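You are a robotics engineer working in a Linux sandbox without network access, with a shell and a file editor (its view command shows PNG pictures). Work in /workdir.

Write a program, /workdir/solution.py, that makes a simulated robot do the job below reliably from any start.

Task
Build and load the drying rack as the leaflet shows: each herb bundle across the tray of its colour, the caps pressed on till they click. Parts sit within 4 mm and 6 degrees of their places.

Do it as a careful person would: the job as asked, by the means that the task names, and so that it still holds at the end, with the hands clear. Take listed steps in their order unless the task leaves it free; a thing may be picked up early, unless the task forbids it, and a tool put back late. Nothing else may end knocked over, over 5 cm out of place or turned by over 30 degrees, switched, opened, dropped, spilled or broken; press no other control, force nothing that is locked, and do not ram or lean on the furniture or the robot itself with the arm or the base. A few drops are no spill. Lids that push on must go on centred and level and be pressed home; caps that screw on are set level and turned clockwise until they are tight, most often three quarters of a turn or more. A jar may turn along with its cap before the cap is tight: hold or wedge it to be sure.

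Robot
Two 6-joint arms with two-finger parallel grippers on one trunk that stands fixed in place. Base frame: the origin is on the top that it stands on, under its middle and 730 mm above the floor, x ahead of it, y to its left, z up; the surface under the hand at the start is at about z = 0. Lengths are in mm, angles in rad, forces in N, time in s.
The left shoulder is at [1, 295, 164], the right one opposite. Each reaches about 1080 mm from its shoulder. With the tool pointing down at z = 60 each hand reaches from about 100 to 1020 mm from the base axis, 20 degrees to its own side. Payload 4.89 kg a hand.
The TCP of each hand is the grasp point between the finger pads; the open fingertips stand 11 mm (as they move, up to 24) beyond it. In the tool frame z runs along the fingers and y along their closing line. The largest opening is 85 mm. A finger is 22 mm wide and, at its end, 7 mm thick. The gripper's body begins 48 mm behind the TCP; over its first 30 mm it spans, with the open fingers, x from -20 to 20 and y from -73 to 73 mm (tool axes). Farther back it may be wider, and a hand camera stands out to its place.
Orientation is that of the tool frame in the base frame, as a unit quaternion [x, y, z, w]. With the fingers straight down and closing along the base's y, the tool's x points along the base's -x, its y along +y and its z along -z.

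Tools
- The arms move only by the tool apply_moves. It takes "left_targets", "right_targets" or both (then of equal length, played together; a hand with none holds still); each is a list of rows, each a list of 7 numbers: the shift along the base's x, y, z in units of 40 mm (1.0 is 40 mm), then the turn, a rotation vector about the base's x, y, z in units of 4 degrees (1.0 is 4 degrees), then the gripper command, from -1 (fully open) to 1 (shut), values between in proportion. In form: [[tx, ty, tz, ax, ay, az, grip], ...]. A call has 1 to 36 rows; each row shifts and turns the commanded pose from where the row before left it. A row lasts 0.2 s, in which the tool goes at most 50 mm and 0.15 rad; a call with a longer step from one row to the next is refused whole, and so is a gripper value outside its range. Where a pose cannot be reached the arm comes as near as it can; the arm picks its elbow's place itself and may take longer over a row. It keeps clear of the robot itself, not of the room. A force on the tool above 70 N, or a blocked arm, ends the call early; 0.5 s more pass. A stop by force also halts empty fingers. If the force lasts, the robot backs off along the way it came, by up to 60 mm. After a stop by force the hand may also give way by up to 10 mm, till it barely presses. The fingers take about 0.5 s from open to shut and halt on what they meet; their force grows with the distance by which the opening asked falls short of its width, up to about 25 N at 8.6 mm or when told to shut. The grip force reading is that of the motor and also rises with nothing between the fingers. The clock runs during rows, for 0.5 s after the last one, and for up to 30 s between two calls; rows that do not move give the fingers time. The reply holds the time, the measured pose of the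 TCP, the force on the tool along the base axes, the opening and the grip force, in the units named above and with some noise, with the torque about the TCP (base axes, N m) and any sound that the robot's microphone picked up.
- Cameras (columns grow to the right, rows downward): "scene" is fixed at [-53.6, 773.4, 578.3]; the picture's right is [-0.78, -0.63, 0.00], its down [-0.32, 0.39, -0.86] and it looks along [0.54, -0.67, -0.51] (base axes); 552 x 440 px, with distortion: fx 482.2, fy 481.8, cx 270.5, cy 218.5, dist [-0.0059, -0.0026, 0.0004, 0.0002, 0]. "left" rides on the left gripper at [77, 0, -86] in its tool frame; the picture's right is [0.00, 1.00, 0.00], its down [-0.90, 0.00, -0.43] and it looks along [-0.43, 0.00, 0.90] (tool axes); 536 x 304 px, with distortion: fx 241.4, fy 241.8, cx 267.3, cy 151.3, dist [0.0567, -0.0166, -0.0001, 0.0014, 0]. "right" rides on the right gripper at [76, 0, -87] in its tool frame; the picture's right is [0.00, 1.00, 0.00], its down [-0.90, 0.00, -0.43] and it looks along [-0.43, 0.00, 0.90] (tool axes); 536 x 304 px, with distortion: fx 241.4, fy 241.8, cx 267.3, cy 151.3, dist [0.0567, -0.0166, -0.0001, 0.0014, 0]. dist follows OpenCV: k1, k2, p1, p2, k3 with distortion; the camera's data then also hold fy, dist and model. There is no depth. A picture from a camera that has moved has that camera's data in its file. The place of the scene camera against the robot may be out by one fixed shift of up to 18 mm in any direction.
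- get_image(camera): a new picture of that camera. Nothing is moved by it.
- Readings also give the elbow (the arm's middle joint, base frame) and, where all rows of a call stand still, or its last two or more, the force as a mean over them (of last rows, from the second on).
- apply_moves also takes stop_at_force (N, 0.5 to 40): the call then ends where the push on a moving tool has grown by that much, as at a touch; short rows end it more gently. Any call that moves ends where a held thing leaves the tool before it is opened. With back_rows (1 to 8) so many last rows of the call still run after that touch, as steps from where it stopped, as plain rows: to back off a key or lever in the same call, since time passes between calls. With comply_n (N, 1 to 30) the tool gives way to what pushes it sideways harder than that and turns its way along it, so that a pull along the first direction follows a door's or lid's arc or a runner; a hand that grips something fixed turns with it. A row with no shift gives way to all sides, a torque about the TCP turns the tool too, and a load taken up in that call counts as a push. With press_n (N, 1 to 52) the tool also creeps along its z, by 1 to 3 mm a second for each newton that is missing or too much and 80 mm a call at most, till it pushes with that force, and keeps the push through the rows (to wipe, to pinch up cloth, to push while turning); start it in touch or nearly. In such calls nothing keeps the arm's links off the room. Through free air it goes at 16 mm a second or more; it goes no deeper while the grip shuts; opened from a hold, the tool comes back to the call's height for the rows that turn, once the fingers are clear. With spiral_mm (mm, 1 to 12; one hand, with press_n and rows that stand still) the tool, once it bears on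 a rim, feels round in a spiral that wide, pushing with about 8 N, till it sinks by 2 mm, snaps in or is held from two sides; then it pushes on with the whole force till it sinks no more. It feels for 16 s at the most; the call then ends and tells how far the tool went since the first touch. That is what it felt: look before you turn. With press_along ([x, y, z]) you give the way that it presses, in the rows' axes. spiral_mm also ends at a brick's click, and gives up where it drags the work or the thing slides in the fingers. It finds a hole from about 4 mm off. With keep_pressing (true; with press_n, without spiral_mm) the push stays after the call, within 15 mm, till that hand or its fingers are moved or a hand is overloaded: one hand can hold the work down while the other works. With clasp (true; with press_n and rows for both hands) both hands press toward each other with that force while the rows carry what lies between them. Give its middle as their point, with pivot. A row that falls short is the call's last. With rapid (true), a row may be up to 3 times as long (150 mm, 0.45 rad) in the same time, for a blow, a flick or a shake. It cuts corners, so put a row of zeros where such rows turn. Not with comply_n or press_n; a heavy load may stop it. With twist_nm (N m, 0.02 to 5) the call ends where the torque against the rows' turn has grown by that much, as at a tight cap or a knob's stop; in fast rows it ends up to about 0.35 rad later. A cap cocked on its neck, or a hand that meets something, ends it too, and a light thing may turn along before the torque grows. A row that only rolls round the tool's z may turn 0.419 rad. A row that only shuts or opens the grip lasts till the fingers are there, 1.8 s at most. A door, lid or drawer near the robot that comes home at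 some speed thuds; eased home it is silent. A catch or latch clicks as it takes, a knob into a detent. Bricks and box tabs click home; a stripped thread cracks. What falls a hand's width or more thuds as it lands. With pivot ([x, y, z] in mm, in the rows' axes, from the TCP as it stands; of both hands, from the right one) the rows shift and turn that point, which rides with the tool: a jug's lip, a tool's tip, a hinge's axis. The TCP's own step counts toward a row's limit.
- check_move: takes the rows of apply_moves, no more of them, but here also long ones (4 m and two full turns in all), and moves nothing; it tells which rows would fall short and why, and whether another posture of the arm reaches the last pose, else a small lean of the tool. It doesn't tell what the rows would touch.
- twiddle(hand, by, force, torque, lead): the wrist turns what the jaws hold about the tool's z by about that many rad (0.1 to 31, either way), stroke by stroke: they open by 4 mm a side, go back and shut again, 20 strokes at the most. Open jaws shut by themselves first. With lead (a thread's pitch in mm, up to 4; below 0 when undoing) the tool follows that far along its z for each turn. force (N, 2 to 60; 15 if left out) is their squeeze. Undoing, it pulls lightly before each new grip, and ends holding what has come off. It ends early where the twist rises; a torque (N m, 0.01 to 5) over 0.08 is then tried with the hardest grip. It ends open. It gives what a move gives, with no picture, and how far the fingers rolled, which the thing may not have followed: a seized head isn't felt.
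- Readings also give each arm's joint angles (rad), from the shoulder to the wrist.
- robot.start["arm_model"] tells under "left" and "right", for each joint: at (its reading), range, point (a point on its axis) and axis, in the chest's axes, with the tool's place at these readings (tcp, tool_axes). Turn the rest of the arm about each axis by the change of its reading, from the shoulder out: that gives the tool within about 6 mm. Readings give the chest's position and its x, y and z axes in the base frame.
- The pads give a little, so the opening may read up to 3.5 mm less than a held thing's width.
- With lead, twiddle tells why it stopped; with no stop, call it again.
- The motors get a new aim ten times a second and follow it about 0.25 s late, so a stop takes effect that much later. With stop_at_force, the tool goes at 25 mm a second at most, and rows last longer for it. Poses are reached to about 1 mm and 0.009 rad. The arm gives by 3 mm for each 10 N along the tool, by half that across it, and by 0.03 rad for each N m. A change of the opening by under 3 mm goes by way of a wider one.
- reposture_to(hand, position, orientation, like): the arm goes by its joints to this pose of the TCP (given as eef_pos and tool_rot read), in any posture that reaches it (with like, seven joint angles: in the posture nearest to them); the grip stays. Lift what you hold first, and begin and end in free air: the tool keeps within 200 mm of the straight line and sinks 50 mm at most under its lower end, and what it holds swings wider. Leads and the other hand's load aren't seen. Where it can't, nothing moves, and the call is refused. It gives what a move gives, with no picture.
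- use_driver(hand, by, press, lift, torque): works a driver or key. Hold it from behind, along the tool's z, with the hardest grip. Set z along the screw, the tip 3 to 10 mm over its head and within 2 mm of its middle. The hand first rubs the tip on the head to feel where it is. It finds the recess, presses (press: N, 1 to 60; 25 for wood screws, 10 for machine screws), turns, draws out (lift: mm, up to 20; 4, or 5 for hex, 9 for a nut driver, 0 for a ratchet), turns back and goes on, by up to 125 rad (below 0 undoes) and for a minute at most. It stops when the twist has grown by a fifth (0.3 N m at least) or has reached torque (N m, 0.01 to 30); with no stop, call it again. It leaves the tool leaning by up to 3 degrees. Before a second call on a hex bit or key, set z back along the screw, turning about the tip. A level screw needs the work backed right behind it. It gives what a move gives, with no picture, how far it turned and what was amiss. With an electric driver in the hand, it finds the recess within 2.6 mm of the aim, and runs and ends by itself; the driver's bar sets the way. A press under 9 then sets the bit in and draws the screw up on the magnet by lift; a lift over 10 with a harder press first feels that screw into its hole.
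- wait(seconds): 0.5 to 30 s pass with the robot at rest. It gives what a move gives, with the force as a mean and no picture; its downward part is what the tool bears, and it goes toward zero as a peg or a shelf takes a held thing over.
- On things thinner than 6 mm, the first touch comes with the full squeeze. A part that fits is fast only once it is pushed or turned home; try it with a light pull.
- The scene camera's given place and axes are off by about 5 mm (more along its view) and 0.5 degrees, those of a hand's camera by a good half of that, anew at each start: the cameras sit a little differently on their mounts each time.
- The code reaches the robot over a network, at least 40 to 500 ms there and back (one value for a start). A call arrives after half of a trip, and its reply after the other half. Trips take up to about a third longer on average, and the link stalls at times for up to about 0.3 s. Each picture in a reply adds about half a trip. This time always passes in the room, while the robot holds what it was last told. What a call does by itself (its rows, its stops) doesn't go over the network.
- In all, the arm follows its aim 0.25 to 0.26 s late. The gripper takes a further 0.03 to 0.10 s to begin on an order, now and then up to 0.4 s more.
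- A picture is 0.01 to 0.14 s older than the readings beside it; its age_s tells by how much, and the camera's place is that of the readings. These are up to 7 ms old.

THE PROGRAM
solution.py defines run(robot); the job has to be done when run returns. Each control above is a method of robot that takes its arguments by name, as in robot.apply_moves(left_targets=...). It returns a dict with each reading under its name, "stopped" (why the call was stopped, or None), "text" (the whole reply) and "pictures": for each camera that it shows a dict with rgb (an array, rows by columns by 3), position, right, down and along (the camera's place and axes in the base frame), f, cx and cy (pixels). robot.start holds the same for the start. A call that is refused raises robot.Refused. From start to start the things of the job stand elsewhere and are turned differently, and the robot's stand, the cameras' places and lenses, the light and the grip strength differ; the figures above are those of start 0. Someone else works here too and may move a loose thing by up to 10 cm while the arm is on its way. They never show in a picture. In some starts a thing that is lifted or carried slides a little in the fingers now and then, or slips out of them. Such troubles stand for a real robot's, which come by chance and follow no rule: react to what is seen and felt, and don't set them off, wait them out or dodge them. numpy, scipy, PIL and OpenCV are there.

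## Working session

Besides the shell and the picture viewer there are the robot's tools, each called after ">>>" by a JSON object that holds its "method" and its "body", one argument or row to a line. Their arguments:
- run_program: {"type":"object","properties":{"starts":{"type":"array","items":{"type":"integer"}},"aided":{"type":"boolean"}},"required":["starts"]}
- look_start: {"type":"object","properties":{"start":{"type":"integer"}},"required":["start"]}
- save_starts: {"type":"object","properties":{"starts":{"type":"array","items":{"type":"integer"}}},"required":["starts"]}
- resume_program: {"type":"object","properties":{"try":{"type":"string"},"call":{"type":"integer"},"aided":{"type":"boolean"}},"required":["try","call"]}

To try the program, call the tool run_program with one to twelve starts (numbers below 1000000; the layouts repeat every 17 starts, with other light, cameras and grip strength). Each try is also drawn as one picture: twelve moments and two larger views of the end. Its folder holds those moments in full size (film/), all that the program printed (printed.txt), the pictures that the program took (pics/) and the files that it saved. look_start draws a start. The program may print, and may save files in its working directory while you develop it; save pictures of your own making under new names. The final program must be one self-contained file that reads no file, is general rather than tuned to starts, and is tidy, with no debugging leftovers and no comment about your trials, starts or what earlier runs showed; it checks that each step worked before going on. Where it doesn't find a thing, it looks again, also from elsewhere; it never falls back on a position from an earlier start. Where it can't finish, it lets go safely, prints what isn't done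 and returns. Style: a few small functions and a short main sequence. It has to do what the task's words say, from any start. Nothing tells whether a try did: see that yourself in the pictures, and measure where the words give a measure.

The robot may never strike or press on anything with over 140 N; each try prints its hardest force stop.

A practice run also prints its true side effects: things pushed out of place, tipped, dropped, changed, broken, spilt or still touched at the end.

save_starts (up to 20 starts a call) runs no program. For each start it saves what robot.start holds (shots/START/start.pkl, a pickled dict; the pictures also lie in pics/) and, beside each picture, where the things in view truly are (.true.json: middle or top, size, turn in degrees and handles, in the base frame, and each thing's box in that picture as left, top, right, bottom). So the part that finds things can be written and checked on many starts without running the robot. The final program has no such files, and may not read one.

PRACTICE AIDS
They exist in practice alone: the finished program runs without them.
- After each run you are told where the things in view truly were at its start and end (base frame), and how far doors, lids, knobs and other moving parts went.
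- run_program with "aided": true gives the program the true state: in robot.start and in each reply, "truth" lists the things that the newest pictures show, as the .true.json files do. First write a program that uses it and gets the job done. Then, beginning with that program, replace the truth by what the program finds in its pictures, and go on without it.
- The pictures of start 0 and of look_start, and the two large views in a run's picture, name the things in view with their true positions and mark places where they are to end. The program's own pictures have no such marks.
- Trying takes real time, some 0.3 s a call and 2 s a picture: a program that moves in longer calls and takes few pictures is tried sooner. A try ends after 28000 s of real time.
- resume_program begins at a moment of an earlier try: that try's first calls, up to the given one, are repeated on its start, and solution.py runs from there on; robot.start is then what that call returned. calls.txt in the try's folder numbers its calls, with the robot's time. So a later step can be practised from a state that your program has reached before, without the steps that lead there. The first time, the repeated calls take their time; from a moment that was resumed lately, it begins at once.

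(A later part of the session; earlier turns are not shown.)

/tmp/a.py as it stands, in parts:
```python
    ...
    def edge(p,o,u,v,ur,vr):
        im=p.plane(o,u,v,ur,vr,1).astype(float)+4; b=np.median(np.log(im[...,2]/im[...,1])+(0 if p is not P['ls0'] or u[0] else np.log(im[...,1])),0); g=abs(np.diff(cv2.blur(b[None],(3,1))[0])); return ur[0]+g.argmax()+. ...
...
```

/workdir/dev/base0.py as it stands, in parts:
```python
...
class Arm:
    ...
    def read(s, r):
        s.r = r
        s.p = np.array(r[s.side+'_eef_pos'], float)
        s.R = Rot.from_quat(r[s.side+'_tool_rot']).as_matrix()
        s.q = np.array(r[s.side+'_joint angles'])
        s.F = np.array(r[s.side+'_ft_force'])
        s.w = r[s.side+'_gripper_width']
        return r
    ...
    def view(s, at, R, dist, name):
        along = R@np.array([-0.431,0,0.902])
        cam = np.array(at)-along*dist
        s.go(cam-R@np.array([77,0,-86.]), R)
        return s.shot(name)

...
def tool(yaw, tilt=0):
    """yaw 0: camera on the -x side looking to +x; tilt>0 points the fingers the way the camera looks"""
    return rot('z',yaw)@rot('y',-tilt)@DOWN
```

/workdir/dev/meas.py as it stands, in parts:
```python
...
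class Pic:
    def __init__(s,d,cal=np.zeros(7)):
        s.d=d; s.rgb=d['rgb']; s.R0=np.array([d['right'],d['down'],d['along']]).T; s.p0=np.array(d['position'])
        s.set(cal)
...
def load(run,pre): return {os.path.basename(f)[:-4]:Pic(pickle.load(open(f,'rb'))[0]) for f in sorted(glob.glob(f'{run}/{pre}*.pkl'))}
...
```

View /tmp/a.png

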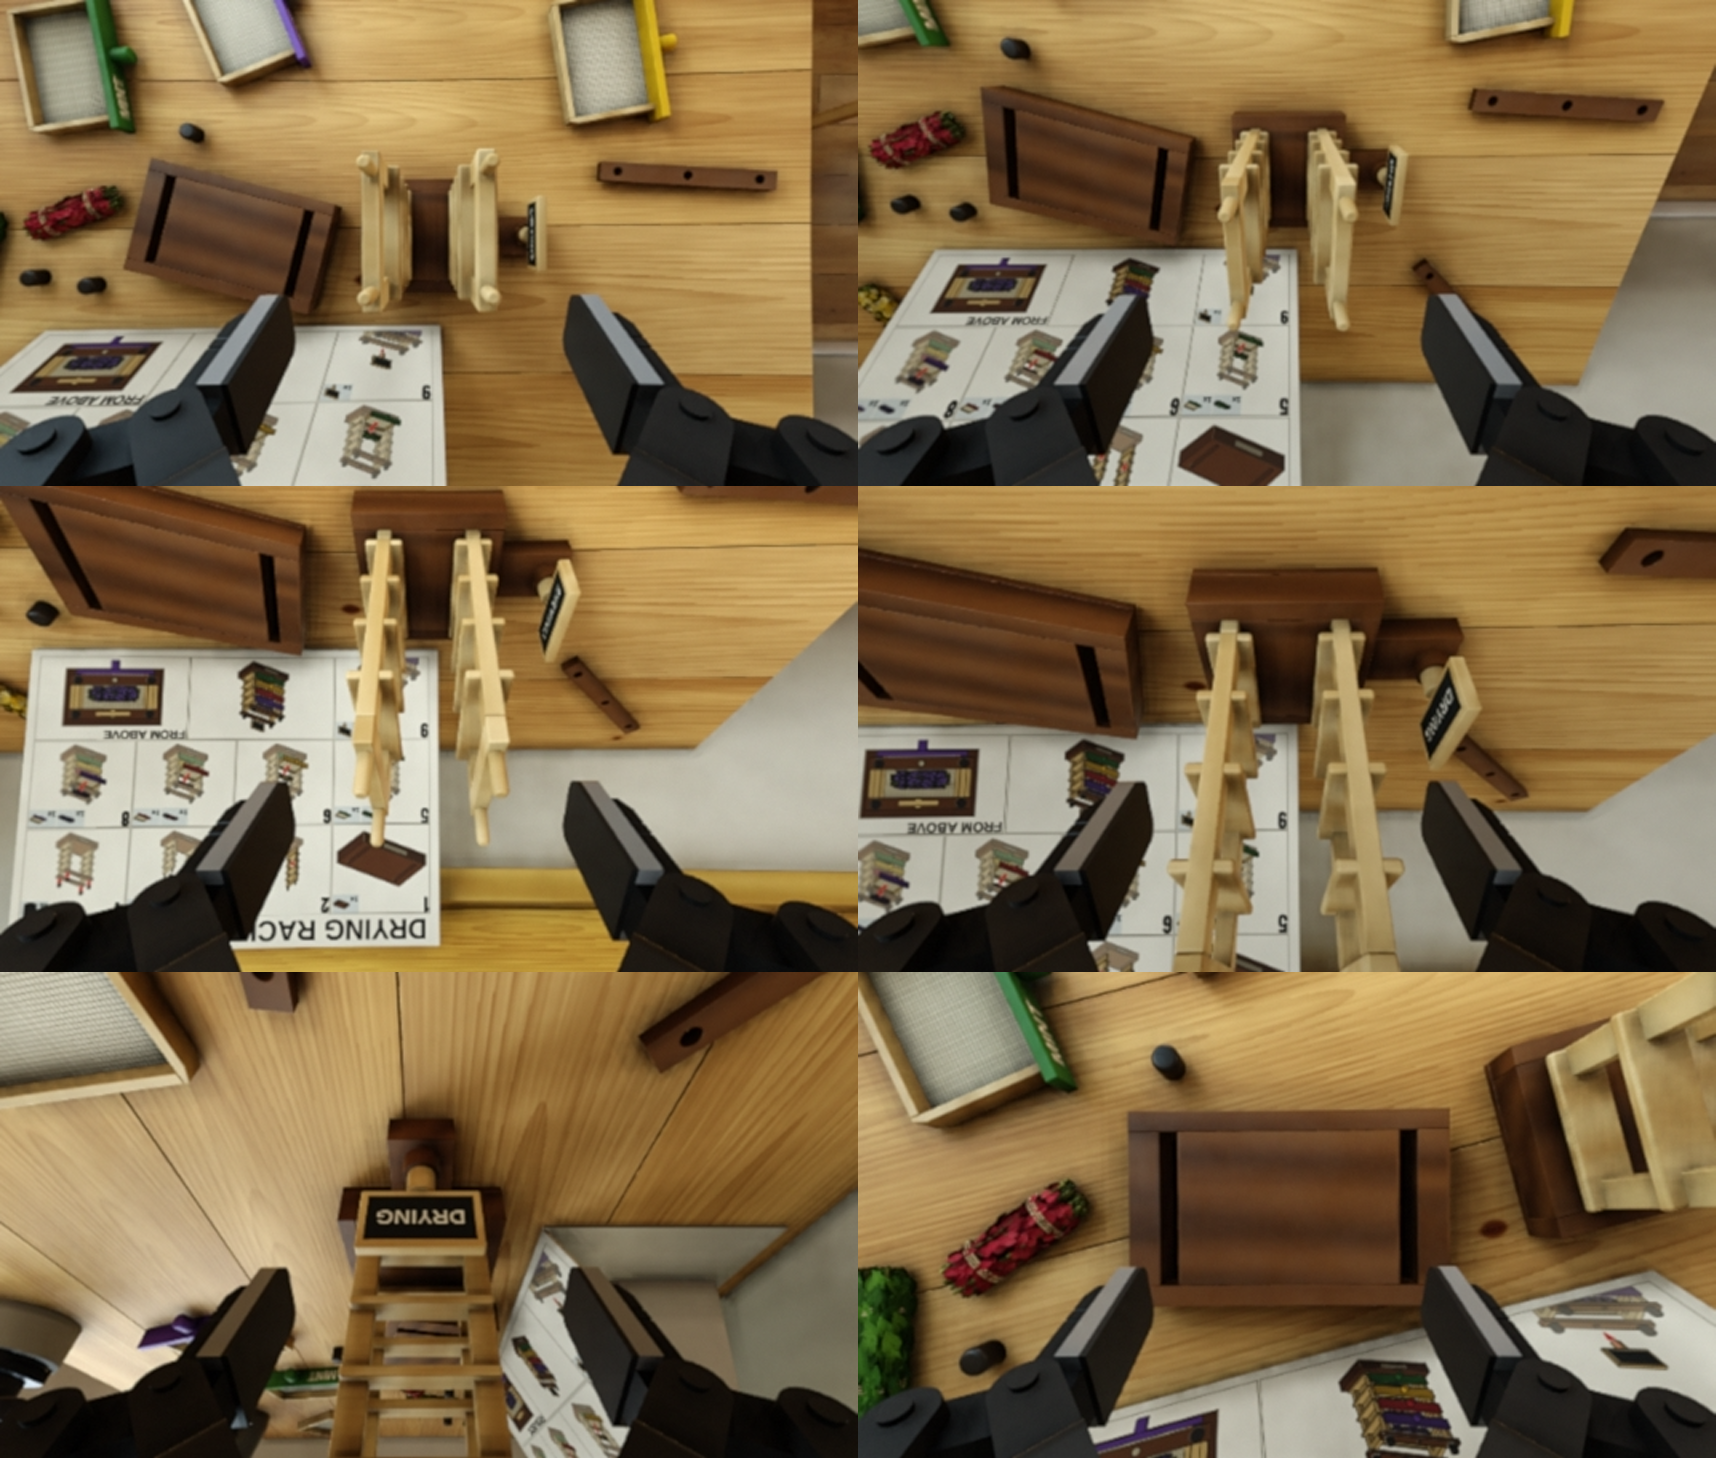

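```bash
mkdir -p /workdir/dev && cd /workdir/dev && cat > p1_geom.py <<'E'
"""Builds and loads the herb drying rack with two arms, guided by the hand cameras.

Lengths are in mm, angles in degrees unless noted; a pose is a 4 x 4 matrix.
"""
from dataclasses import dataclass, field
from itertools import combinations, product

import cv2
import numpy as np
from numpy.linalg import inv, norm
from scipy.optimize import least_squares
from scipy.spatial.transform import Rotation

RANDOM = np.random.default_rng(0)


class Failed(Exception):
    """A step did not work out."""


# ---------------------------------------------------------------- geometry

def frame(x=0, y=0, z=0, yaw=0, pitch=0, roll=0):
    """One pose, or a stack of poses if arrays are given."""
    values = np.stack(np.broadcast_arrays(x, y, z, yaw, pitch, roll), -1)
    return rigid(values[..., :3], Rotation.from_euler("ZYX", values[..., 3:], degrees=True))


def rigid(position, rotation):
    pose = np.zeros(np.shape(position)[:-1] + (4, 4))
    pose[..., :3, :3], pose[..., :3, 3], pose[..., 3, 3] = rotation.as_matrix(), position, 1
    return pose


def apply(pose, points):
    return np.asarray(points) @ np.swapaxes(pose[..., :3, :3], -1, -2) + pose[..., None, :3, 3]


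def raised(pose, height):
    return frame(z=height) @ pose


def heading(pose):
    return np.degrees(np.arctan2(pose[1, 0], pose[0, 0]))


def difference(start, end):
    """The shift and the rotation vector that lead from one pose to another."""
    turn = Rotation.from_matrix(end[:3, :3] @ start[:3, :3].T)
    return end[:3, 3] - start[:3, 3], turn.as_rotvec(degrees=True)


def apart(start, end):
    return tuple(norm(part) for part in difference(start, end))


def unit(vector):
    return vector / norm(vector, axis=-1, keepdims=True)


def lattice(xs, ys, zs, step):
    """Points that fill a box; each extent is a pair or a single value."""
    axes = [np.linspace(np.min(a), np.max(a), int(np.ceil(np.ptp(a) / step)) + 1) for a in (xs, ys, zs)]
    return np.stack(np.meshgrid(*axes), -1).reshape(-1, 3)


class Block:
    """A box, or a rod along z, with its edges and the normals of the two faces at each edge."""

    def __init__(self, xs, ys, zs, pose=np.eye(4), rod=False):
        extent = np.array([xs, ys, zs], float)
        self.pose, half = pose @ frame(*extent.mean(1)), np.ptp(extent, axis=1) / 2
        self.half = half * ((.7, .7, 1) if rod else 1)
        self.points = apply(self.pose, lattice(*np.c_[-half, half], step=60))
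        angles = np.radians(np.arange(0, 360, 22.5) if rod else np.arange(45, 360, 90))
        ring = np.c_[np.cos(angles), np.sin(angles), 0 * angles] * half * (1 if rod else np.sqrt(2))
        after, up = np.roll(ring, -1, 0), 0 * ring + (0, 0, 1)
        out, top = unit(ring + after), up * half
        ends = np.hstack([(ring + top, after + top), (ring - top, after - top), (after - top, after + top)])
        faces = np.hstack([(out, up), (out, -up), (out, np.roll(out, -1, 0))])
        self.edges = np.vstack([apply(self.pose, ends), faces @ self.pose[:3, :3].T]).swapaxes(0, 1)


def rod(x, y, radius, zs, pose=np.eye(4)):
    return Block((x - radius, x + radius), (y - radius, y + radius), zs, pose, rod=True)


def mouth(hole):
    """The rim of a hole, as edges that count from every side."""
    rim = hole.edges[:len(hole.edges) // 3].copy()
    rim[:, 2] = -rim[:, 3]
    return rim


class Solids:
    """The blocks of several things, for distances and lines of sight."""

    def __init__(self, things):
        blocks = [(thing.pose @ block.pose, block.half) for thing in things for block in thing.kind.blocks]
        self.inverse = inv([pose for pose, _ in blocks])
        self.half = np.array([half for _, half in blocks])[:, None]

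    def distance(self, points):
        out = abs(apply(self.inverse, points)) - self.half
        return (norm(np.maximum(out, 0), axis=2) + np.minimum(out.max(2), 0)).min(0)

    def hide(self, eye, points):
        start = apply(self.inverse, [eye])
        way = apply(self.inverse, points) - start + 1e-9
        near, far = (.3 - self.half - start) / way, (self.half - .3 - start) / way
        enter, leave = np.minimum(near, far).max(2), np.maximum(near, far).min(2)
        return ((enter < leave) & (enter > 0) & (enter < 1)).any(0)


E
cat > p2_parts.py <<'E'
# ---------------------------------------------------------------- the parts

# Mean and spread of log green, log red/green and log blue/green, relative to the table top.
PALETTE = {
    "table": ((-.05, .02, 0), (.35, .07, .10)), "pale": ((.13, -.11, .2), (.28, .05, .09)),
    "brown": ((-.8, .2, -.03), (.26, .07, .11)), "black": ((-1.5, -.13, .3), (.42, .12, .17)),
    "hole": ((-2.8, .4, 0), (.7, .3, .35)), "white": ((.15, -.2, .41), (.35, .045, .08)),
    "green": ((-.4, -.8, -.4), (.45, .2, .35)), "yellow": ((0, -.07, -.65), (.35, .06, .33)),
    "red": ((-1.2, .9, .5), (.55, .35, .25)), "purple": ((-.9, .04, 1.1), (.5, .13, .25))}
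COLOURS = list(PALETTE)
HERBS = {"green": "mint", "yellow": "chamomile", "red": "rose", "purple": "lavender"}
LEDGES = (41, 83, 125, 167)
DOWN = frame(pitch=180)
FINGERTIP = 23.5


@dataclass
class Kind:
    """A part's shape, standing on its origin, with how it looks and how it is held."""
    name: str
    blocks: list
    marks: list = field(default_factory=list)
    lines: list = field(default_factory=list)
    holds: list = field(default_factory=list)
    turns: tuple = (0, 180)
    loose: bool = True

    def __post_init__(self):
        corners = np.vstack([block.points for block in self.blocks])
        self.extent = np.c_[corners.min(0), corners.max(0)]
        self.hull = lattice(*self.extent, step=max(20, np.ptp(corners) / 12))
        self.edges = np.vstack([block.edges for block in self.blocks] + self.lines)
        self.marks = np.vstack(self.marks or [np.empty((0, 5))])


@dataclass(eq=False)
class Thing:
    kind: Kind
    pose: np.ndarray = None
    built: bool = False


@dataclass(eq=False)
class Hold:
    """The tool's pose on a part, the part's width there and the opening to come with."""
    pose: np.ndarray
    width: float
    opening: float
    cost: float


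def marks(colour, weight, *points):
    """Points that show a colour, or that do not show it if the weight is negative."""
    points = np.vstack(points)
    return np.c_[points, np.tile((COLOURS.index(colour), weight / len(points)), (len(points), 1))]


def fence(xs, ys, z, step):
    points = lattice(xs, ys, z, step)
    return points[np.isin(points[:, 0], xs) | np.isin(points[:, 1], ys)]


def holds(tips, width, opening, yaws=(0, 180), tilts=(0,), cost=0):
    """Holds with the fingertips no lower than a point, leaning about the closing line."""
    return [Hold(frame(*tips[:2], tips[2] + 11 * abs(np.sin(np.radians(tilt))), yaw, -tilt)
                 @ frame(z=FINGERTIP) @ DOWN, width, opening, cost + abs(tilt) / 5)
            for yaw in yaws for tilt in tilts]


def tray_kind(colour):
    body = [Block((-76, 76), (-38, -30), (0, 24)), rod(0, 12, 8, (38, 58), frame(roll=90)),
            Block((-64, 64), (-30, 58), (0, 2)), Block((-64, 64), (52, 58), (0, 16)),
            Block((-64, -58), (-30, 58), (0, 16)), Block((58, 64), (-30, 58), (0, 16))]
    looks = [marks(colour, .5, lattice((-70, 70), -34, 20, 10)), marks(colour, .15, lattice(0, (-52, -44), 14, 4)),
             marks(colour, -.65, lattice((-60, 60), -16, 20, 15), [(x, -52, 14) for x in (-60, -40, -22, 22, 40, 60)],
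                   [(x, -34, 20) for x in (-92, -85, 85, 92)]),
             marks("white", .35, fence((-46, 46), (-16, 40), 6, 19)),
             marks("white", -.35, fence((-72, 72), (-38, 66), 12, 24))]
    leans = (0, -15, 15, -30, 30, -42, 42)
    walls = (holds((0, 55, 5), 6, 22, tilts=leans, cost=20) + holds((61, 6, 5), 6, 22, (90, -90), leans, 20)
             + holds((-61, 6, 5), 6, 22, (90, -90), leans, 20))
    return Kind(colour + " tray", body, looks, holds=holds((0, -50, 2), 16, 34, (90,), (20,)) + walls, turns=(0,))


def bundle_kind(colour):
    looks = [marks(colour, 1, lattice((-42, 42), (-8, 8), 12, 8)), marks(colour, -1, fence((-56, 56), (-22, 22), 9, 11))]
    return Kind(HERBS[colour] + " bundle", [Block((-50, 50), (-16, 16), (0, 18))], looks,
                holds=holds((0, 0, 3), 32, 46, tilts=(0, -15, 15, -30, 30, -45, 45)))


FOOT = Kind("foot", [Block((-95, 95), (-58, 58), (0, 32))],
            [marks("brown", .8, lattice((-56, 56), (-50, 50), 32, 25), *(lattice(x, (-50, 50), 32, 20) for x in (-86, 86))),
             marks("hole", .2, *(lattice(x, (-36, 36), 32, 12) for x in (-71, 71))),
             marks("brown", -1, fence((-106, 106), (-69, 69), 20, 22))],
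            [mouth(Block((x - 5.4, x + 5.4), (-45.5, 45.5), (6, 32))) for x in (-71, 71)],
            [hold for x in (-85.7, 85.7) for hold in holds((x, 0, 27), 18.5, 21.5, (90, -90))], turns=(0,))
LADDER = Kind("ladder side",
              [Block((-5, 5), (-45, 45), zs) for zs in ((0, 26), (192, 207))]
              + [Block((-5, 5), ys, (0, 207)) for ys in ((-45, -29), (29, 45))]
              + [Block((-13, 13), (-45, 45), (z - 5, z)) for z in LEDGES] + [rod(0, y, 4, (207, 229)) for y in (-34, 34)],
              holds=holds((0, 0, 183), 10, 26, (90, -90)))
RAIL = Kind("top rail", [Block((-88, 88), (-10, 10), (0, 12))],
            [marks("brown", 1, *(lattice(xs, (-4, 4), 9, 9) for xs in ((-62, -9), (9, 62), -82, 82))),
             marks("brown", -1, fence((-96, 96), (-18, 18), 7, 12))],
            [mouth(rod(x, 0, 4.5, (0, 12))) for x in (-71, 0, 71)],
            holds((0, 0, 2.5), 20, 34, tilts=(0, -15, 15, -30, 30)))
CAP = Kind("cap", [rod(0, 0, 9, (0, 18))],
           [marks("black", 1, lattice((-4, 4), (-4, 4), 9, 4)), marks("black", -1, rod(0, 0, 16, (9, 9)).edges[:16, 0])],
           holds=holds((0, 0, 4), 18, 32, range(0, 360, 30), (0, -20, 20, -40, 40)), turns=tuple(range(0, 360, 30)))
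SIGN = Kind("sign", [rod(0, 0, 4, (0, 14)), rod(0, 0, 8, (14, 28)), Block((-33, 33), (-4, 4), (28, 66))],
            holds=holds((0, 0, 44), 8, 24))
HOLDER = Kind("holder", [Block((-58, 58), (-55, 55), (0, 32)), Block((-20, 20), (55, 118), (0, 32))],
              [marks("brown", .7, fence((-52, 52), (-49, 49), 28, 13), lattice((-40, 40), 0, 32, 10)),
               marks("brown", .3, lattice((-13, 13), (64, 112), 28, 13)),
               marks("brown", -1, lattice((-60, 60), -65, 20, 15), lattice((-20, 20), 128, 20, 10),
                     *(lattice(side * 68, (-55, 55), 20, 15) for side in (-1, 1)),
                     *(lattice(side * 32, (68, 120), 20, 10) for side in (-1, 1)))], turns=(0,), loose=False)
SLOPE = frame(pitch=-58)
LEAFLET = Kind("leaflet", [Block((0, 314), (-210, 210), (-4, 0), SLOPE), Block((3, 193), (-210, 210), (0, 4))]
               + [Block((z / 1.6, 193), (-210, 210), (0, z)) for z in (50, 100, 150, 200)],
               [marks("white", 1, apply(SLOPE, fence((6, 146), (-204, 204), 0, 20))),
                marks("table", 1, lattice(-7, (-210, 210), 0, 20), *(lattice((0, 30), y, 0, 5) for y in (-218, 218)))],
               turns=(0,), loose=False)
CORNER = Kind("corner of the room", [Block((0, 100), (-100, 1400), (0, 900)), Block((-900, 0), (-100, 0), (0, 900))],
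              [marks("table", 1, lattice(-9, (10, 300), 0, 20), lattice((-400, -10), 9, 0, 25)),
               marks("table", -1, lattice(9, (10, 300), 0, 20), lattice((-400, -10), -9, 0, 25))], turns=(0,), loose=False)
CAMERA_POLE = Kind("pole", [Block((-48, 48), (-48, 48), (0, 900)), Block((-50, 70), (-70, 70), (120, 200))], loose=False)
TRAYS = {colour: tray_kind(colour) for colour in HERBS}
BUNDLES = {colour: bundle_kind(colour) for colour in HERBS}

# Where the parts stand in the holder, and where they belong on the foot.
LADDERS_STORED = [frame(0, y, 6, 90) for y in (-32, 32)]
SIGN_STORED = frame(0, 98, 21)
LADDER_SEATS = [frame(x, 0, 6) for x in (-71, 71)]
RAIL_SEATS = [frame(0, y, 213) for y in (34, -34)]
CAP_SEATS = [frame(x, y, 225) for y in (34, -34) for x in (-71, 71)]
TRAY_SEATS = {colour: frame(0, -15, 6 + ledge) for colour, ledge in zip(HERBS, LEDGES)}
BUNDLE_SEAT = frame(0, 11, 2)
SIGN_SEAT = frame(0, 34, 211)


E
cat > p3_vision.py <<'E'
# ---------------------------------------------------------------- seeing

BALL = unit(np.array([corner for corner in product((-1., 0, 1), repeat=3) if any(corner)]))


class Picture:
    """A picture of a hand camera, with each pixel's share in the colours of the palette."""

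    def __init__(self, data, arm, robot_balls):
        self.arm, self.rgb, self.tool = arm, data["rgb"], arm.pose
        self.given = rigid(data["position"], Rotation.from_matrix(np.c_[data["right"], data["down"], data["along"]]))
        self.focus = np.array([data["f"], data.get("fy", data["f"])])
        self.centre, self.dist = np.array([data["cx"], data["cy"]]), np.array(data.get("dist", [0] * 5), float)
        self.robot = np.full(self.rgb.shape[:2], -np.inf, np.float32)
        for ball in robot_balls:
            self.paint(self.robot, ball[:3] + BALL * ball[3] * 1.1, np.inf)
        self.robot[:, [0, -1]] = self.robot[[0, -1]] = np.inf
        self.tones = self.relative_tones()
        likeness = np.dstack([np.exp(-.5 * (((self.tones - mean) / spread) ** 2).sum(2)) / np.prod(spread) ** .5
                              for mean, spread in np.float32(list(PALETTE.values()))])
        self.shares = likeness / (likeness.sum(2, keepdims=True) + 1e-3)

    @property
    def pose(self):
        return self.given @ self.arm.mount

    def relative_tones(self):
        red, green, blue = cv2.split(np.log(self.rgb.astype(np.float32) + 4))
        tones = np.dstack([green, red - green, blue - green])
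        free = tones[self.robot < 0]
        if self.arm.table_tone is None:
            wood = (free[:, 1] > .05) & (free[:, 2] < -.25) & (free[:, 0] > np.percentile(free[:, 0], 35))
            self.arm.table_tone = np.median(free[wood], 0)
        tone = self.arm.table_tone.copy()
        wood = norm(free[:, 1:] - tone[1:], axis=1) < .1
        if wood.mean() > .1:
            tone[0] = np.percentile(free[wood, 0], 60)
        return tones - tone

    def project(self, points):
        """Pixels of points; those behind the camera land far outside the picture."""
        x, y, z = np.moveaxis((points - self.pose[:3, 3]) @ self.pose[:3, :3], -1, 0)
        x, y = x / np.maximum(z, 1), y / np.maximum(z, 1)
        k1, k2, p1, p2, k3 = self.dist
        r = np.minimum(x * x + y * y, 2)
        scale = 1 + r * (k1 + r * (k2 + r * k3)) + 2 * np.clip(p1 * y + p2 * x, -.01, .01)
        return np.stack([x * scale + p2 * r, y * scale + p1 * r], -1) * self.focus + self.centre

    def rays(self, pixels):
        """Directions of pixels in the camera's own frame."""
        plain = np.float64((pixels - self.centre) / self.focus)
        flat = cv2.undistortPoints(plain[:, None], np.eye(3), self.dist)[:, 0]
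        return unit(np.c_[flat, np.ones(len(flat))])

    def index(self, pixels):
        height, width = self.robot.shape
        return np.clip(pixels[..., 1] + .5, 0, height - 1).astype(int), np.clip(pixels[..., 0] + .5, 0, width - 1).astype(int)

    def paint(self, canvas, points, value):
        ahead = points[(points - self.pose[:3, 3]) @ self.pose[:3, 2] > 8]
        if len(ahead) > 2:
            cv2.fillConvexPoly(canvas, cv2.convexHull(self.project(ahead).round().astype(np.int32)), float(value))

    def cover(self, things):
        """For each pixel, the top of the highest known thing that it shows."""
        canvas = np.full_like(self.robot, -np.inf)
        shapes = [apply(thing.pose, block.points) for thing in things if thing.kind is not CORNER for block in thing.kind.blocks]
        for points in sorted(shapes, key=lambda points: points[:, 2].max()):
            self.paint(canvas, points, points[:, 2].max())
        return np.maximum(canvas, self.robot)


def calibrate(pictures):
    """How a camera really sits on its mount, from spots that several of its pictures share."""
    sift, matcher = cv2.SIFT_create(contrastThreshold=.012), cv2.BFMatcher()
    spots = []
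    for picture in pictures:
        keys, codes = sift.detectAndCompute(cv2.cvtColor(picture.rgb, cv2.COLOR_RGB2GRAY), np.uint8(picture.robot < 0))
        pixels = np.array([key.pt for key in keys]) - .25
        spots.append((picture.given, picture.rays(pixels), codes, picture.shares[picture.index(pixels)][:, 0] > .5))
    pairs = [(a[0], b[0], a[1][best.queryIdx], b[1][best.trainIdx], a[3][best.queryIdx])
             for a, b in combinations(spots, 2) if apart(a[0], b[0])[0] > 50
             for best, second in matcher.knnMatch(a[2], b[2], 2) if best.distance < .75 * second.distance]
    pose_a, pose_b, ray_a, ray_b, on_table = map(np.array, zip(*pairs))

    def misses(values):
        """By how many pixels the two rays of each pair miss each other, and the table."""
        a, b = pose_a @ frame(*values), pose_b @ frame(*values)
        u, v = np.einsum("nij,nj->ni", a[:, :3, :3], ray_a), np.einsum("nij,nj->ni", b[:, :3, :3], ray_b)
        base, normal = (b - a)[:, :3, 3], np.cross(u, v)
        sine = norm(normal, axis=1)
        reach = (np.cross(base, v) * normal).sum(1) / sine ** 2
        scale = pictures[0].focus[0] / np.clip(reach, 100, 600)
        return np.r_[(normal * base).sum(1) / sine * scale, (a[:, 2, 3] + reach * u[:, 2]) * sine * scale]

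    values = np.zeros(6)
    for limit, scale in ((9, 1.5), (2.5, .5), (1.2, .3)):
        close = (abs(misses(values)) < limit).reshape(2, -1)
        used = np.r_[close[0], close.all(0) & on_table]
        values = least_squares(lambda v: np.r_[misses(v)[used], v / (12, 12, 12, 1, 1, 1)], values,
                               loss="cauchy", f_scale=scale).x
    return frame(*values)


class Evidence:
    """What some pictures show of the colours at points that other things do not hide."""

    def __init__(self, pictures, others):
        self.views = [(picture, picture.cover(others)) for picture in pictures]

    def at(self, points, colours):
        votes = seen = 0
        for picture, cover in self.views:
            rows, columns = picture.index(picture.project(points))
            free = cover[rows, columns] < points[..., 2] - 1
            votes, seen = votes + free * (picture.shares[rows, columns, colours] - .5), seen + free
        return votes / np.maximum(seen, 1), seen > 0

    def score(self, kind, poses):
        """1 for a full match and 0 for none; and the share of the marks that is in view."""
        votes, seen = self.at(apply(poses, kind.marks[:, :3]), kind.marks[:, 3].astype(int))
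        return votes @ kind.marks[:, 4], seen @ abs(kind.marks[:, 4]) / 2

    def climb(self, kind, poses, spreads, turn=.8):
        """The best match near the best of some poses."""
        for spread in spreads:
            best = poses[np.argsort(-self.score(kind, poses)[0])[:25]]
            x, y, yaw = RANDOM.normal(0, spread, (3, 600))
            poses = np.vstack([best, best[RANDOM.integers(len(best), size=600)] @ frame(x, y, 0, turn * yaw)])
        return poses[self.score(kind, poses)[0].argmax()]

    def search(self, kind, xs, ys):
        """The pose of a part on the table within a region, or None."""
        anchor = kind.marks[np.argmin(norm(kind.marks[:, :2], axis=1) + 1e3 * (kind.marks[:, 3] != kind.marks[0, 3])
                                      + 1e3 * (kind.marks[:, 4] < 0))]
        points = lattice(xs, ys, anchor[2], 5)
        seeds = RANDOM.permutation(points[self.at(points, int(anchor[3]))[0] > 0])[:500]
        if not len(seeds):
            return None
        yaws = np.arange(0, 360 / len(kind.turns), 15)
        x, y = np.repeat(seeds[:, :2], len(yaws), 0).T
        poses = frame(x, y, 0, np.tile(yaws, len(seeds)) + RANDOM.uniform(0, 15, len(x))) @ frame(*-anchor[:2])
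        return self.climb(kind, poses, (6, 3, 1.5, .7))


def edge_points(thing, picture, solids):
    """Short pieces of a thing's outline that a picture should show: middles and directions."""
    start, end, one, other = thing.kind.edges.swapaxes(0, 1)
    eye = apply(inv(thing.pose), [picture.pose[:3, 3]]) - start
    outline = (eye * one).sum(1) * (eye * other).sum(1) < 0
    counts = np.ceil(norm(end - start, axis=1) / 12).astype(int) * outline
    steps = np.repeat((end - start) / np.maximum(counts, 1)[:, None], counts, 0)
    middles = np.repeat(start, counts, 0) + steps * (np.hstack([np.arange(n) for n in counts]) + .5)[:, None]
    shown = ~solids.hide(picture.pose[:3, 3], apply(thing.pose, middles))
    return middles[shown], steps[shown]


def find_edges(thing, picture, solids, reach):
    """The strongest change of colour within some pixels across each piece of the outline."""
    middles, steps = edge_points(thing, picture, solids)
    along = picture.project(apply(thing.pose, middles + steps * np.linspace(-.4, .4, 7)[:, None, None]))
    normals = unit((along[-1] - along[0]) @ [[0, 1], [-1, 0]] + 1e-9)
    offsets = np.arange(-reach - 1, reach + 1.1, .25)
    grid = np.float32(along[:, :, None] + normals[:, None] * offsets[:, None])
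    free = (picture.robot[picture.index(grid)] < 0).all((0, 2))
    if not free.any():
        return middles[:0], normals[:0], np.empty(0), np.empty(0)
    profiles = np.mean([cv2.remap(np.sqrt(np.float32(picture.rgb)), line[free], None, cv2.INTER_CUBIC) for line in grid], 0)
    change = norm(profiles[:, 6:] - profiles[:, :-6], axis=2)
    offsets = offsets[3:-3]
    peaks = (change > np.roll(change, 1, 1)) & (change >= np.roll(change, -1, 1))
    peaks[:, [0, -1]] = False
    strength = change * peaks * np.exp(-(offsets / reach) ** 2)
    places = (along[3, free] * normals[free]).sum(1) + offsets[strength.argmax(1)]
    weights = np.minimum(strength.max(1) / 2, 1) * np.sqrt(norm(steps[free], axis=1) / 12)
    return middles[free], normals[free], places, weights


def fit(thing, pictures, others, freedom=(4, 4, 0, 4, 0, 0), pivot=np.eye(4), reaches=(5, 3, 2, 1.5)):
    """Moves a thing's outline onto its edges in the pictures; returns the share of edges that agree.

    freedom: how far it may plausibly shift and turn along the pivot's axes, in the order of frame().
    """
    start, values = thing.pose, np.zeros(6)

    def posed(values):
        return start @ pivot @ frame(*values * freedom) @ inv(pivot)

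    def misses(values):
        pose = posed(values)
        return np.hstack([(picture.project(apply(pose, points)) * normals).sum(1) - places
                          for picture, (points, normals, places, _) in zip(pictures, found)])

    for reach in reaches:
        solids = Solids([thing, *others])
        found = [find_edges(thing, picture, solids, reach) for picture in pictures]
        weights = np.hstack([edges[3] for edges in found])
        for _ in range(4):
            miss = misses(values)
            slopes = np.array([(misses(values + step) - miss) / .01 for step in np.eye(6) * .01])
            weighted = slopes * weights ** 2 / (1 + (3 * miss / reach) ** 2)
            values = values - np.linalg.solve(weighted @ slopes.T + .5 * np.eye(6), weighted @ miss + .5 * values)
        thing.pose = posed(values)
    return np.sum(weights * (abs(misses(values)) < 1)) / max(len(weights), 8)


E
```

```text
(no output)
```

```bash
cd /workdir/dev && cat > p4_body.py <<'E'
# ---------------------------------------------------------------- the robot's body

SHOULDER = np.array([60., 420, 164])
JOINT_RANGES = np.array([(-2.9, 2.9), (-1.6, 1.9), (.15, 2.8), (-1.1, 4.7), (.3, 2.85), (-2.98, 2.98)])
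ARM_BALLS = 16


def chain(*stations):
    """Balls (x, y, z, radius) along the lines between stations (point, radius, count)."""
    return np.vstack([np.c_[np.linspace(a, b, count), [radius] * count]
                      for (a, radius, count), (b, _, _) in zip(stations, stations[1:])])


def hand_balls(opening):
    tip, y = 24 - 13 * (opening / 85) ** 2, opening / 2
    finger = [(x, y + 7, tip - back, 7.5) for x in (-5, 5) for back in (7, 17, 27, 36)]
    finger += [(0, y + 17, tip - 46, 16), (0, 40 + y / 3, -48, 20), (0, 50, -70, 23), (0, 18, -70, 24)]
    rest = [(0, 0, -105, 42), (0, 0, -145, 44), (77, 0, -90, 28), (48, 0, -105, 24), (-42, 0, -95, 24)]
    return np.vstack([finger, np.multiply(finger, (1, -1, 1, 1)), rest])


def posture(sign, tool, opening):
    """Joint angles (rad) and the balls that cover an arm, from its base out; None if out of reach."""
    mirror = np.array([1, sign, 1])
    x, z = tool[:3, 0] * mirror, tool[:3, 2] * mirror
    wrist = tool[:3, 3] * mirror - 242.1 * z
    way = wrist - SHOULDER
    if norm(way[:2]) < 140:
        return None
    pan = -np.arctan2(way[1], way[0]) - np.arcsin(134 / norm(way[:2]))
    out, side = np.array([np.cos(pan), -np.sin(pan), 0]), np.array([np.sin(pan), np.cos(pan), 0])
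    link = unit(np.cross(z, side))
    far, high = (way - 100 * link) @ out, (way - 100 * link)[2]
    bend = np.arccos(np.clip((far ** 2 + high ** 2 - 425 ** 2 - 392 ** 2) / (2 * 425 * 392), -1, 1))
    lift = np.arctan2(far, high) - np.arctan2(392 * np.sin(bend), 425 + 392 * np.cos(bend))
    angles = np.array([pan, lift, bend, lift + bend - np.arctan2(-link[2], link @ out),
                       np.arccos(-z @ side), np.arctan2(x @ np.cross(z, link), -x @ link)])
    if (angles < JOINT_RANGES[:, 0]).any() or (angles > JOINT_RANGES[:, 1]).any():
        return None
    elbow = SHOULDER + 425 * (np.sin(lift) * out + (0, 0, np.cos(lift)))
    arm = chain((SHOULDER - (0, 0, 164), 76, 3), (SHOULDER, 66, 3), (SHOULDER - 138 * side, 62, 10),
                (elbow - 138 * side, 64, 3), (elbow - 8 * side, 50, 9), (wrist - 100 * link + 130 * side, 50, 3),
                (wrist - 110 * link, 50, 3), (wrist + 12 * link, 48, 3), (wrist + 70 * z, 0, 0))
    hand = hand_balls(opening)
    return angles, np.vstack([arm * (1, sign, 1, 1), np.c_[apply(tool, hand[:, :3]), hand[:, 3]]])


def gap(balls, others):
    return (norm(balls[:, None, :3] - others[:, :3], axis=2) - balls[:, 3:] - others[:, 3]).min()


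E
cat > /tmp/a.py <<'E'
import pickle,glob
for f in ('p1_geom','p2_parts','p3_vision','p4_body'): exec(open(f'/workdir/dev/{f}.py').read())
rows=[]
for f in sorted(glob.glob('/workdir/runs/007_start*/chk.pkl')):
    for p,R,t in pickle.load(open(f,'rb')):
        T=rigid(p,Rotation.from_matrix(R)); r=posture(-1,T,85)
        ok='every row' in t
        if r is None: rows.append((np.nan,ok,-1,-1)); continue
        if not ok and "robot's body" not in t: continue
        b=r[1]; A,B=b[28:],b[:16]; d=norm(A[:,None,:3]-B[:,:3],axis=2)-A[:,3:]-B[:,3]; i,j=np.unravel_index(d.argmin(),d.shape)
        rows.append((d.min(),ok,i+28,j))
rows=np.array(rows,float); print('none',np.isnan(rows[:,0]).sum(),rows[np.isnan(rows[:,0]),1].sum())
rows=rows[~np.isnan(rows[:,0])]; rows=rows[np.argsort(rows[:,0])]
print(' '.join(f"{'+' if o else 'X'}{d:.0f}({i:.0f},{j:.0f})" for d,o,i,j in rows if -25<d<45 or (d>=45 and not o) or (d<=-25 and o)))
E
python3 /tmp/a.py
```

```text
none 54 0.0
X-22(46,5) X-22(63,5) X-18(45,4) X-18(63,5) X-14(63,5) X-12(37,5) X-11(63,5) X-10(37,5) X-9(45,5) +-6(63,4) X-4(63,4) X-4(63,5) X-3(41,5) X-3(63,5) X-3(63,4) X-3(47,5) X-2(47,5) X-0(65,5) X-0(63,5) X0(53,4) X2(63,5) X3(63,4) X3(57,4) X4(41,5) X4(45,5) X4(47,5) +5(63,5) X6(45,5) X9(58,5) X10(65,5) X10(45,4) X11(30,7) X11(46,5) X12(30,7) X12(30,7) X12(49,5) X13(30,7) X15(30,7) X15(53,5) +16(30,7) X16(30,7) X16(41,1) +18(63,2) X18(30,7) X18(45,5) X19(30,7) X19(63,4) X20(30,7) +22(63,4) +22(30,7) +22(30,7) +22(30,7) X23(53,5) X23(57,5) +23(63,5) +23(30,7) +23(30,7) +24(53,5) +24(30,7) +24(30,7) +24(30,7) +24(30,7) +25(30,7) +25(45,2) +25(41,5) +26(63,5) +26(30,7) +26(63,2) +27(30,7) +28(41,5) +29(63,4) +29(30,7) +29(30,7) +29(30,7) +30(30,7) +30(53,4) +31(63,4) +32(30,7) +32(63,5) +32(63,4) +32(30,7) +32(30,7) +33(41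,5) +33(53,5) +34(30,7) +34(30,7) +34(41,5) +35(30,7) +35(63,5) +35(30,7) +36(30,7) +36(37,5) +38(30,7) +39(30,7) +39(30,7) +39(37,8) +39(30,7) +40(57,5) +40(30,7) +40(63,5) +40(30,7) +40(45,2) +40(30,8) +40(30,7) +42(30,7) +42(30,8) +42(30,8) +42(63,5) +43(53,8) +44(30,8) +44(63,5) +44(30,8) +44(41,4) +44(30,7) X61(53,7) X84(41,5) X86(30,8) X96(30,8) X101(30,8)
```

```bash
cd /workdir/dev && cat > off.py <<'E'
import pickle,glob,sys,time,types
sys.path.insert(0,'/workdir/dev')
for f in ('p1_geom','p2_parts','p3_vision','p4_body'): exec(open(f'/workdir/dev/{f}.py').read())
from lay import truth
def survey(k):
    run=glob.glob(f'/workdir/runs/00[78]_start{k}')[0]; out=[]
    for h,sg in(('r',-1),('l',1)):
        arm=types.SimpleNamespace(mount=np.eye(4),table_tone=None,side=h)
        for i in range(4):
            d,p,R,_,_=pickle.load(open(f'{run}/{h}s{i}.pkl','rb')); arm.pose=rigid(p,Rotation.from_matrix(R))
            balls=np.vstack([posture(sg,arm.pose,85)[1],posture(-sg,frame(430,-sg*430,360)@DOWN,85)[1]])
            out.append(Picture(d,arm,balls))
    return out
PCOL=np.array([(120,170,210),(190,230,250),(30,60,110),(70,70,70),(0,0,0),(255,255,255),(0,170,0),(0,230,255),(0,0,230),(200,0,140)])
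def classes(p):
    im=(p.shares@PCOL+(1-p.shares.sum(2))[...,None]*(255,255,0)).astype(np.uint8); im[p.robot>0]//=2; return im
def overlay(p,things,f=2,others=()):
    im=cv2.resize(p.rgb[...,::-1],None,fx=f,fy=f,interpolation=cv2.INTER_CUBIC); S=Solids([*things,*others])
    for t in things:
        if t.kind is CORNER: continue
        m,s=edge_points(t,p,S)
        for a,b in zip(p.project(apply(t.pose,m-s*.25)),p.project(apply(t.pose,m+s*.25))):
            if abs(a).max()<1000 and abs(b).max()<1000: cv2.line(im,tuple((((a+.5)*f-.5)*16).astype(int)),tuple((((b+.5)*f-.5)*16).astype(int)),(255,255,0),1,cv2.LINE_AA,4)
    return im
def sheet(ims,cols,out='/tmp/a.png'):
    h=max(i.shape[0] for i in ims); w=max(i.shape[1] for i in ims)
    ims=[np.pad(i,((0,h-i.shape[0]),(0,w-i.shape[1]),(0,0))) for i in ims]
    while len(ims)%cols: ims.append(ims[0]*0)
    cv2.imwrite(out,np.vstack([np.hstack(ims[i:i+cols]) for i in range(0,len(ims),cols)]))
NAME={'foot':'rack foot','top rail':'top rail','cap':'dowel cap','sign':'drying sign','ladder side':'ladder side'}
def err(t,T):
    n=NAME.get(t.kind.name,t.kind.name.replace(' tray',' drying tray'))
    if t.kind is HOLDER: return np.r_[t.pose[:2,3]-(438,T[1]['centre'][1]-32),heading(t.pose)]
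    if t.kind is LEAFLET: return np.r_[t.pose[:2,3]-(535.5,T[1]['centre'][1]-232),heading(t.pose)]
    if t.kind is CORNER: return np.r_[t.pose[:2,3]-(745,T[1]['centre'][1]-832),heading(t.pose)]
    c=[u for u in T if u['name']==n]
    if not c: return None
    u=min(c,key=lambda u:norm(t.pose[:2,3]-u['centre'][:2])); per=360 if 'tray' in n else 180
    e=np.r_[t.pose[:2,3]-u['centre'][:2],0 if t.kind is CAP else (heading(t.pose)-u['yaw']+per/2)%per-per/2]
    return None if t.kind is CAP and len(c)<4 and norm(e)>15 else e
E
cat > /tmp/a.py <<'E'
exec(open('/workdir/dev/off.py').read())
ims=[]
for k,i in((0,1),(10,2),(7,6),(3,4),(4,3),(16,7)):
    t=time.time();P=survey(k); print(time.time()-t); ims+=[P[i].rgb[...,::-1],classes(P[i])]
sheet(ims,4)
E
python3 /tmp/a.py
```

```text
Traceback (most recent call last):
  File "/tmp/a.py", line 4, in <module>
    t=time.time();P=survey(k); print(time.time()-t); ims+=[P[i].rgb[...,::-1],classes(P[i])]
                    ~~~~~~^^^
  File "<string>", line 12, in survey
  File "<string>", line 18, in __init__
  File "<string>", line 32, in relative_tones
IndexError: index -1 is out of bounds for axis 0 with size 0
```

View /tmp/a.png

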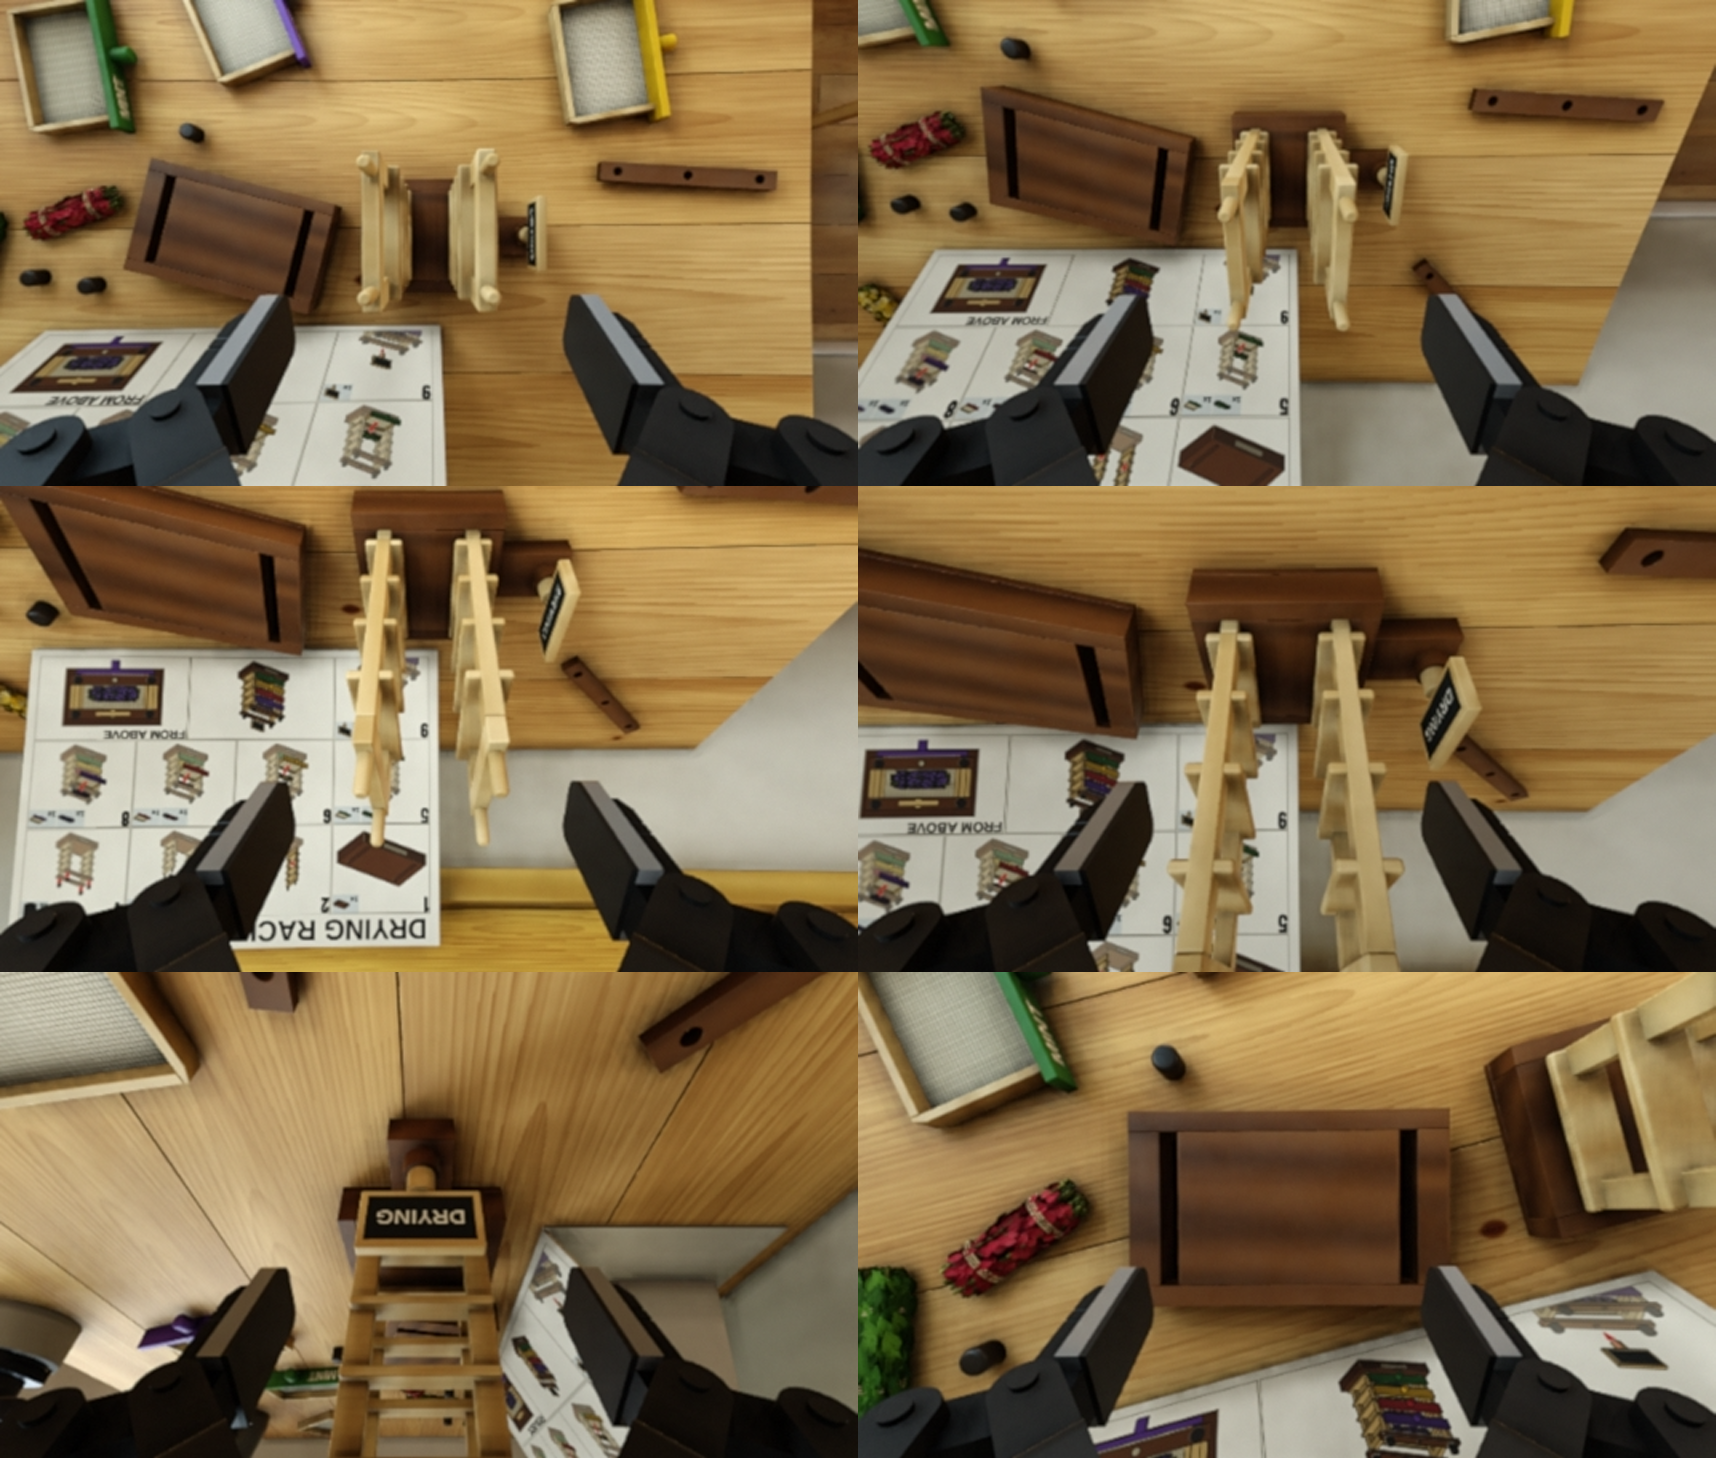

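```bash
cd /workdir/dev && python3 - <<'E'
s=open('p3_vision.py').read()
s=s.replace("for ball in robot_balls:\n","for ball in robot_balls[norm(robot_balls[:, :3] - self.given[:3, 3], axis=1) > 45]:\n")
open('p3_vision.py','w').write(s)
E
python3 /tmp/a.py
```

```text
0.5095360279083252
0.48419880867004395
0.42687296867370605
0.43236875534057617
0.426149845123291
0.43378615379333496
```

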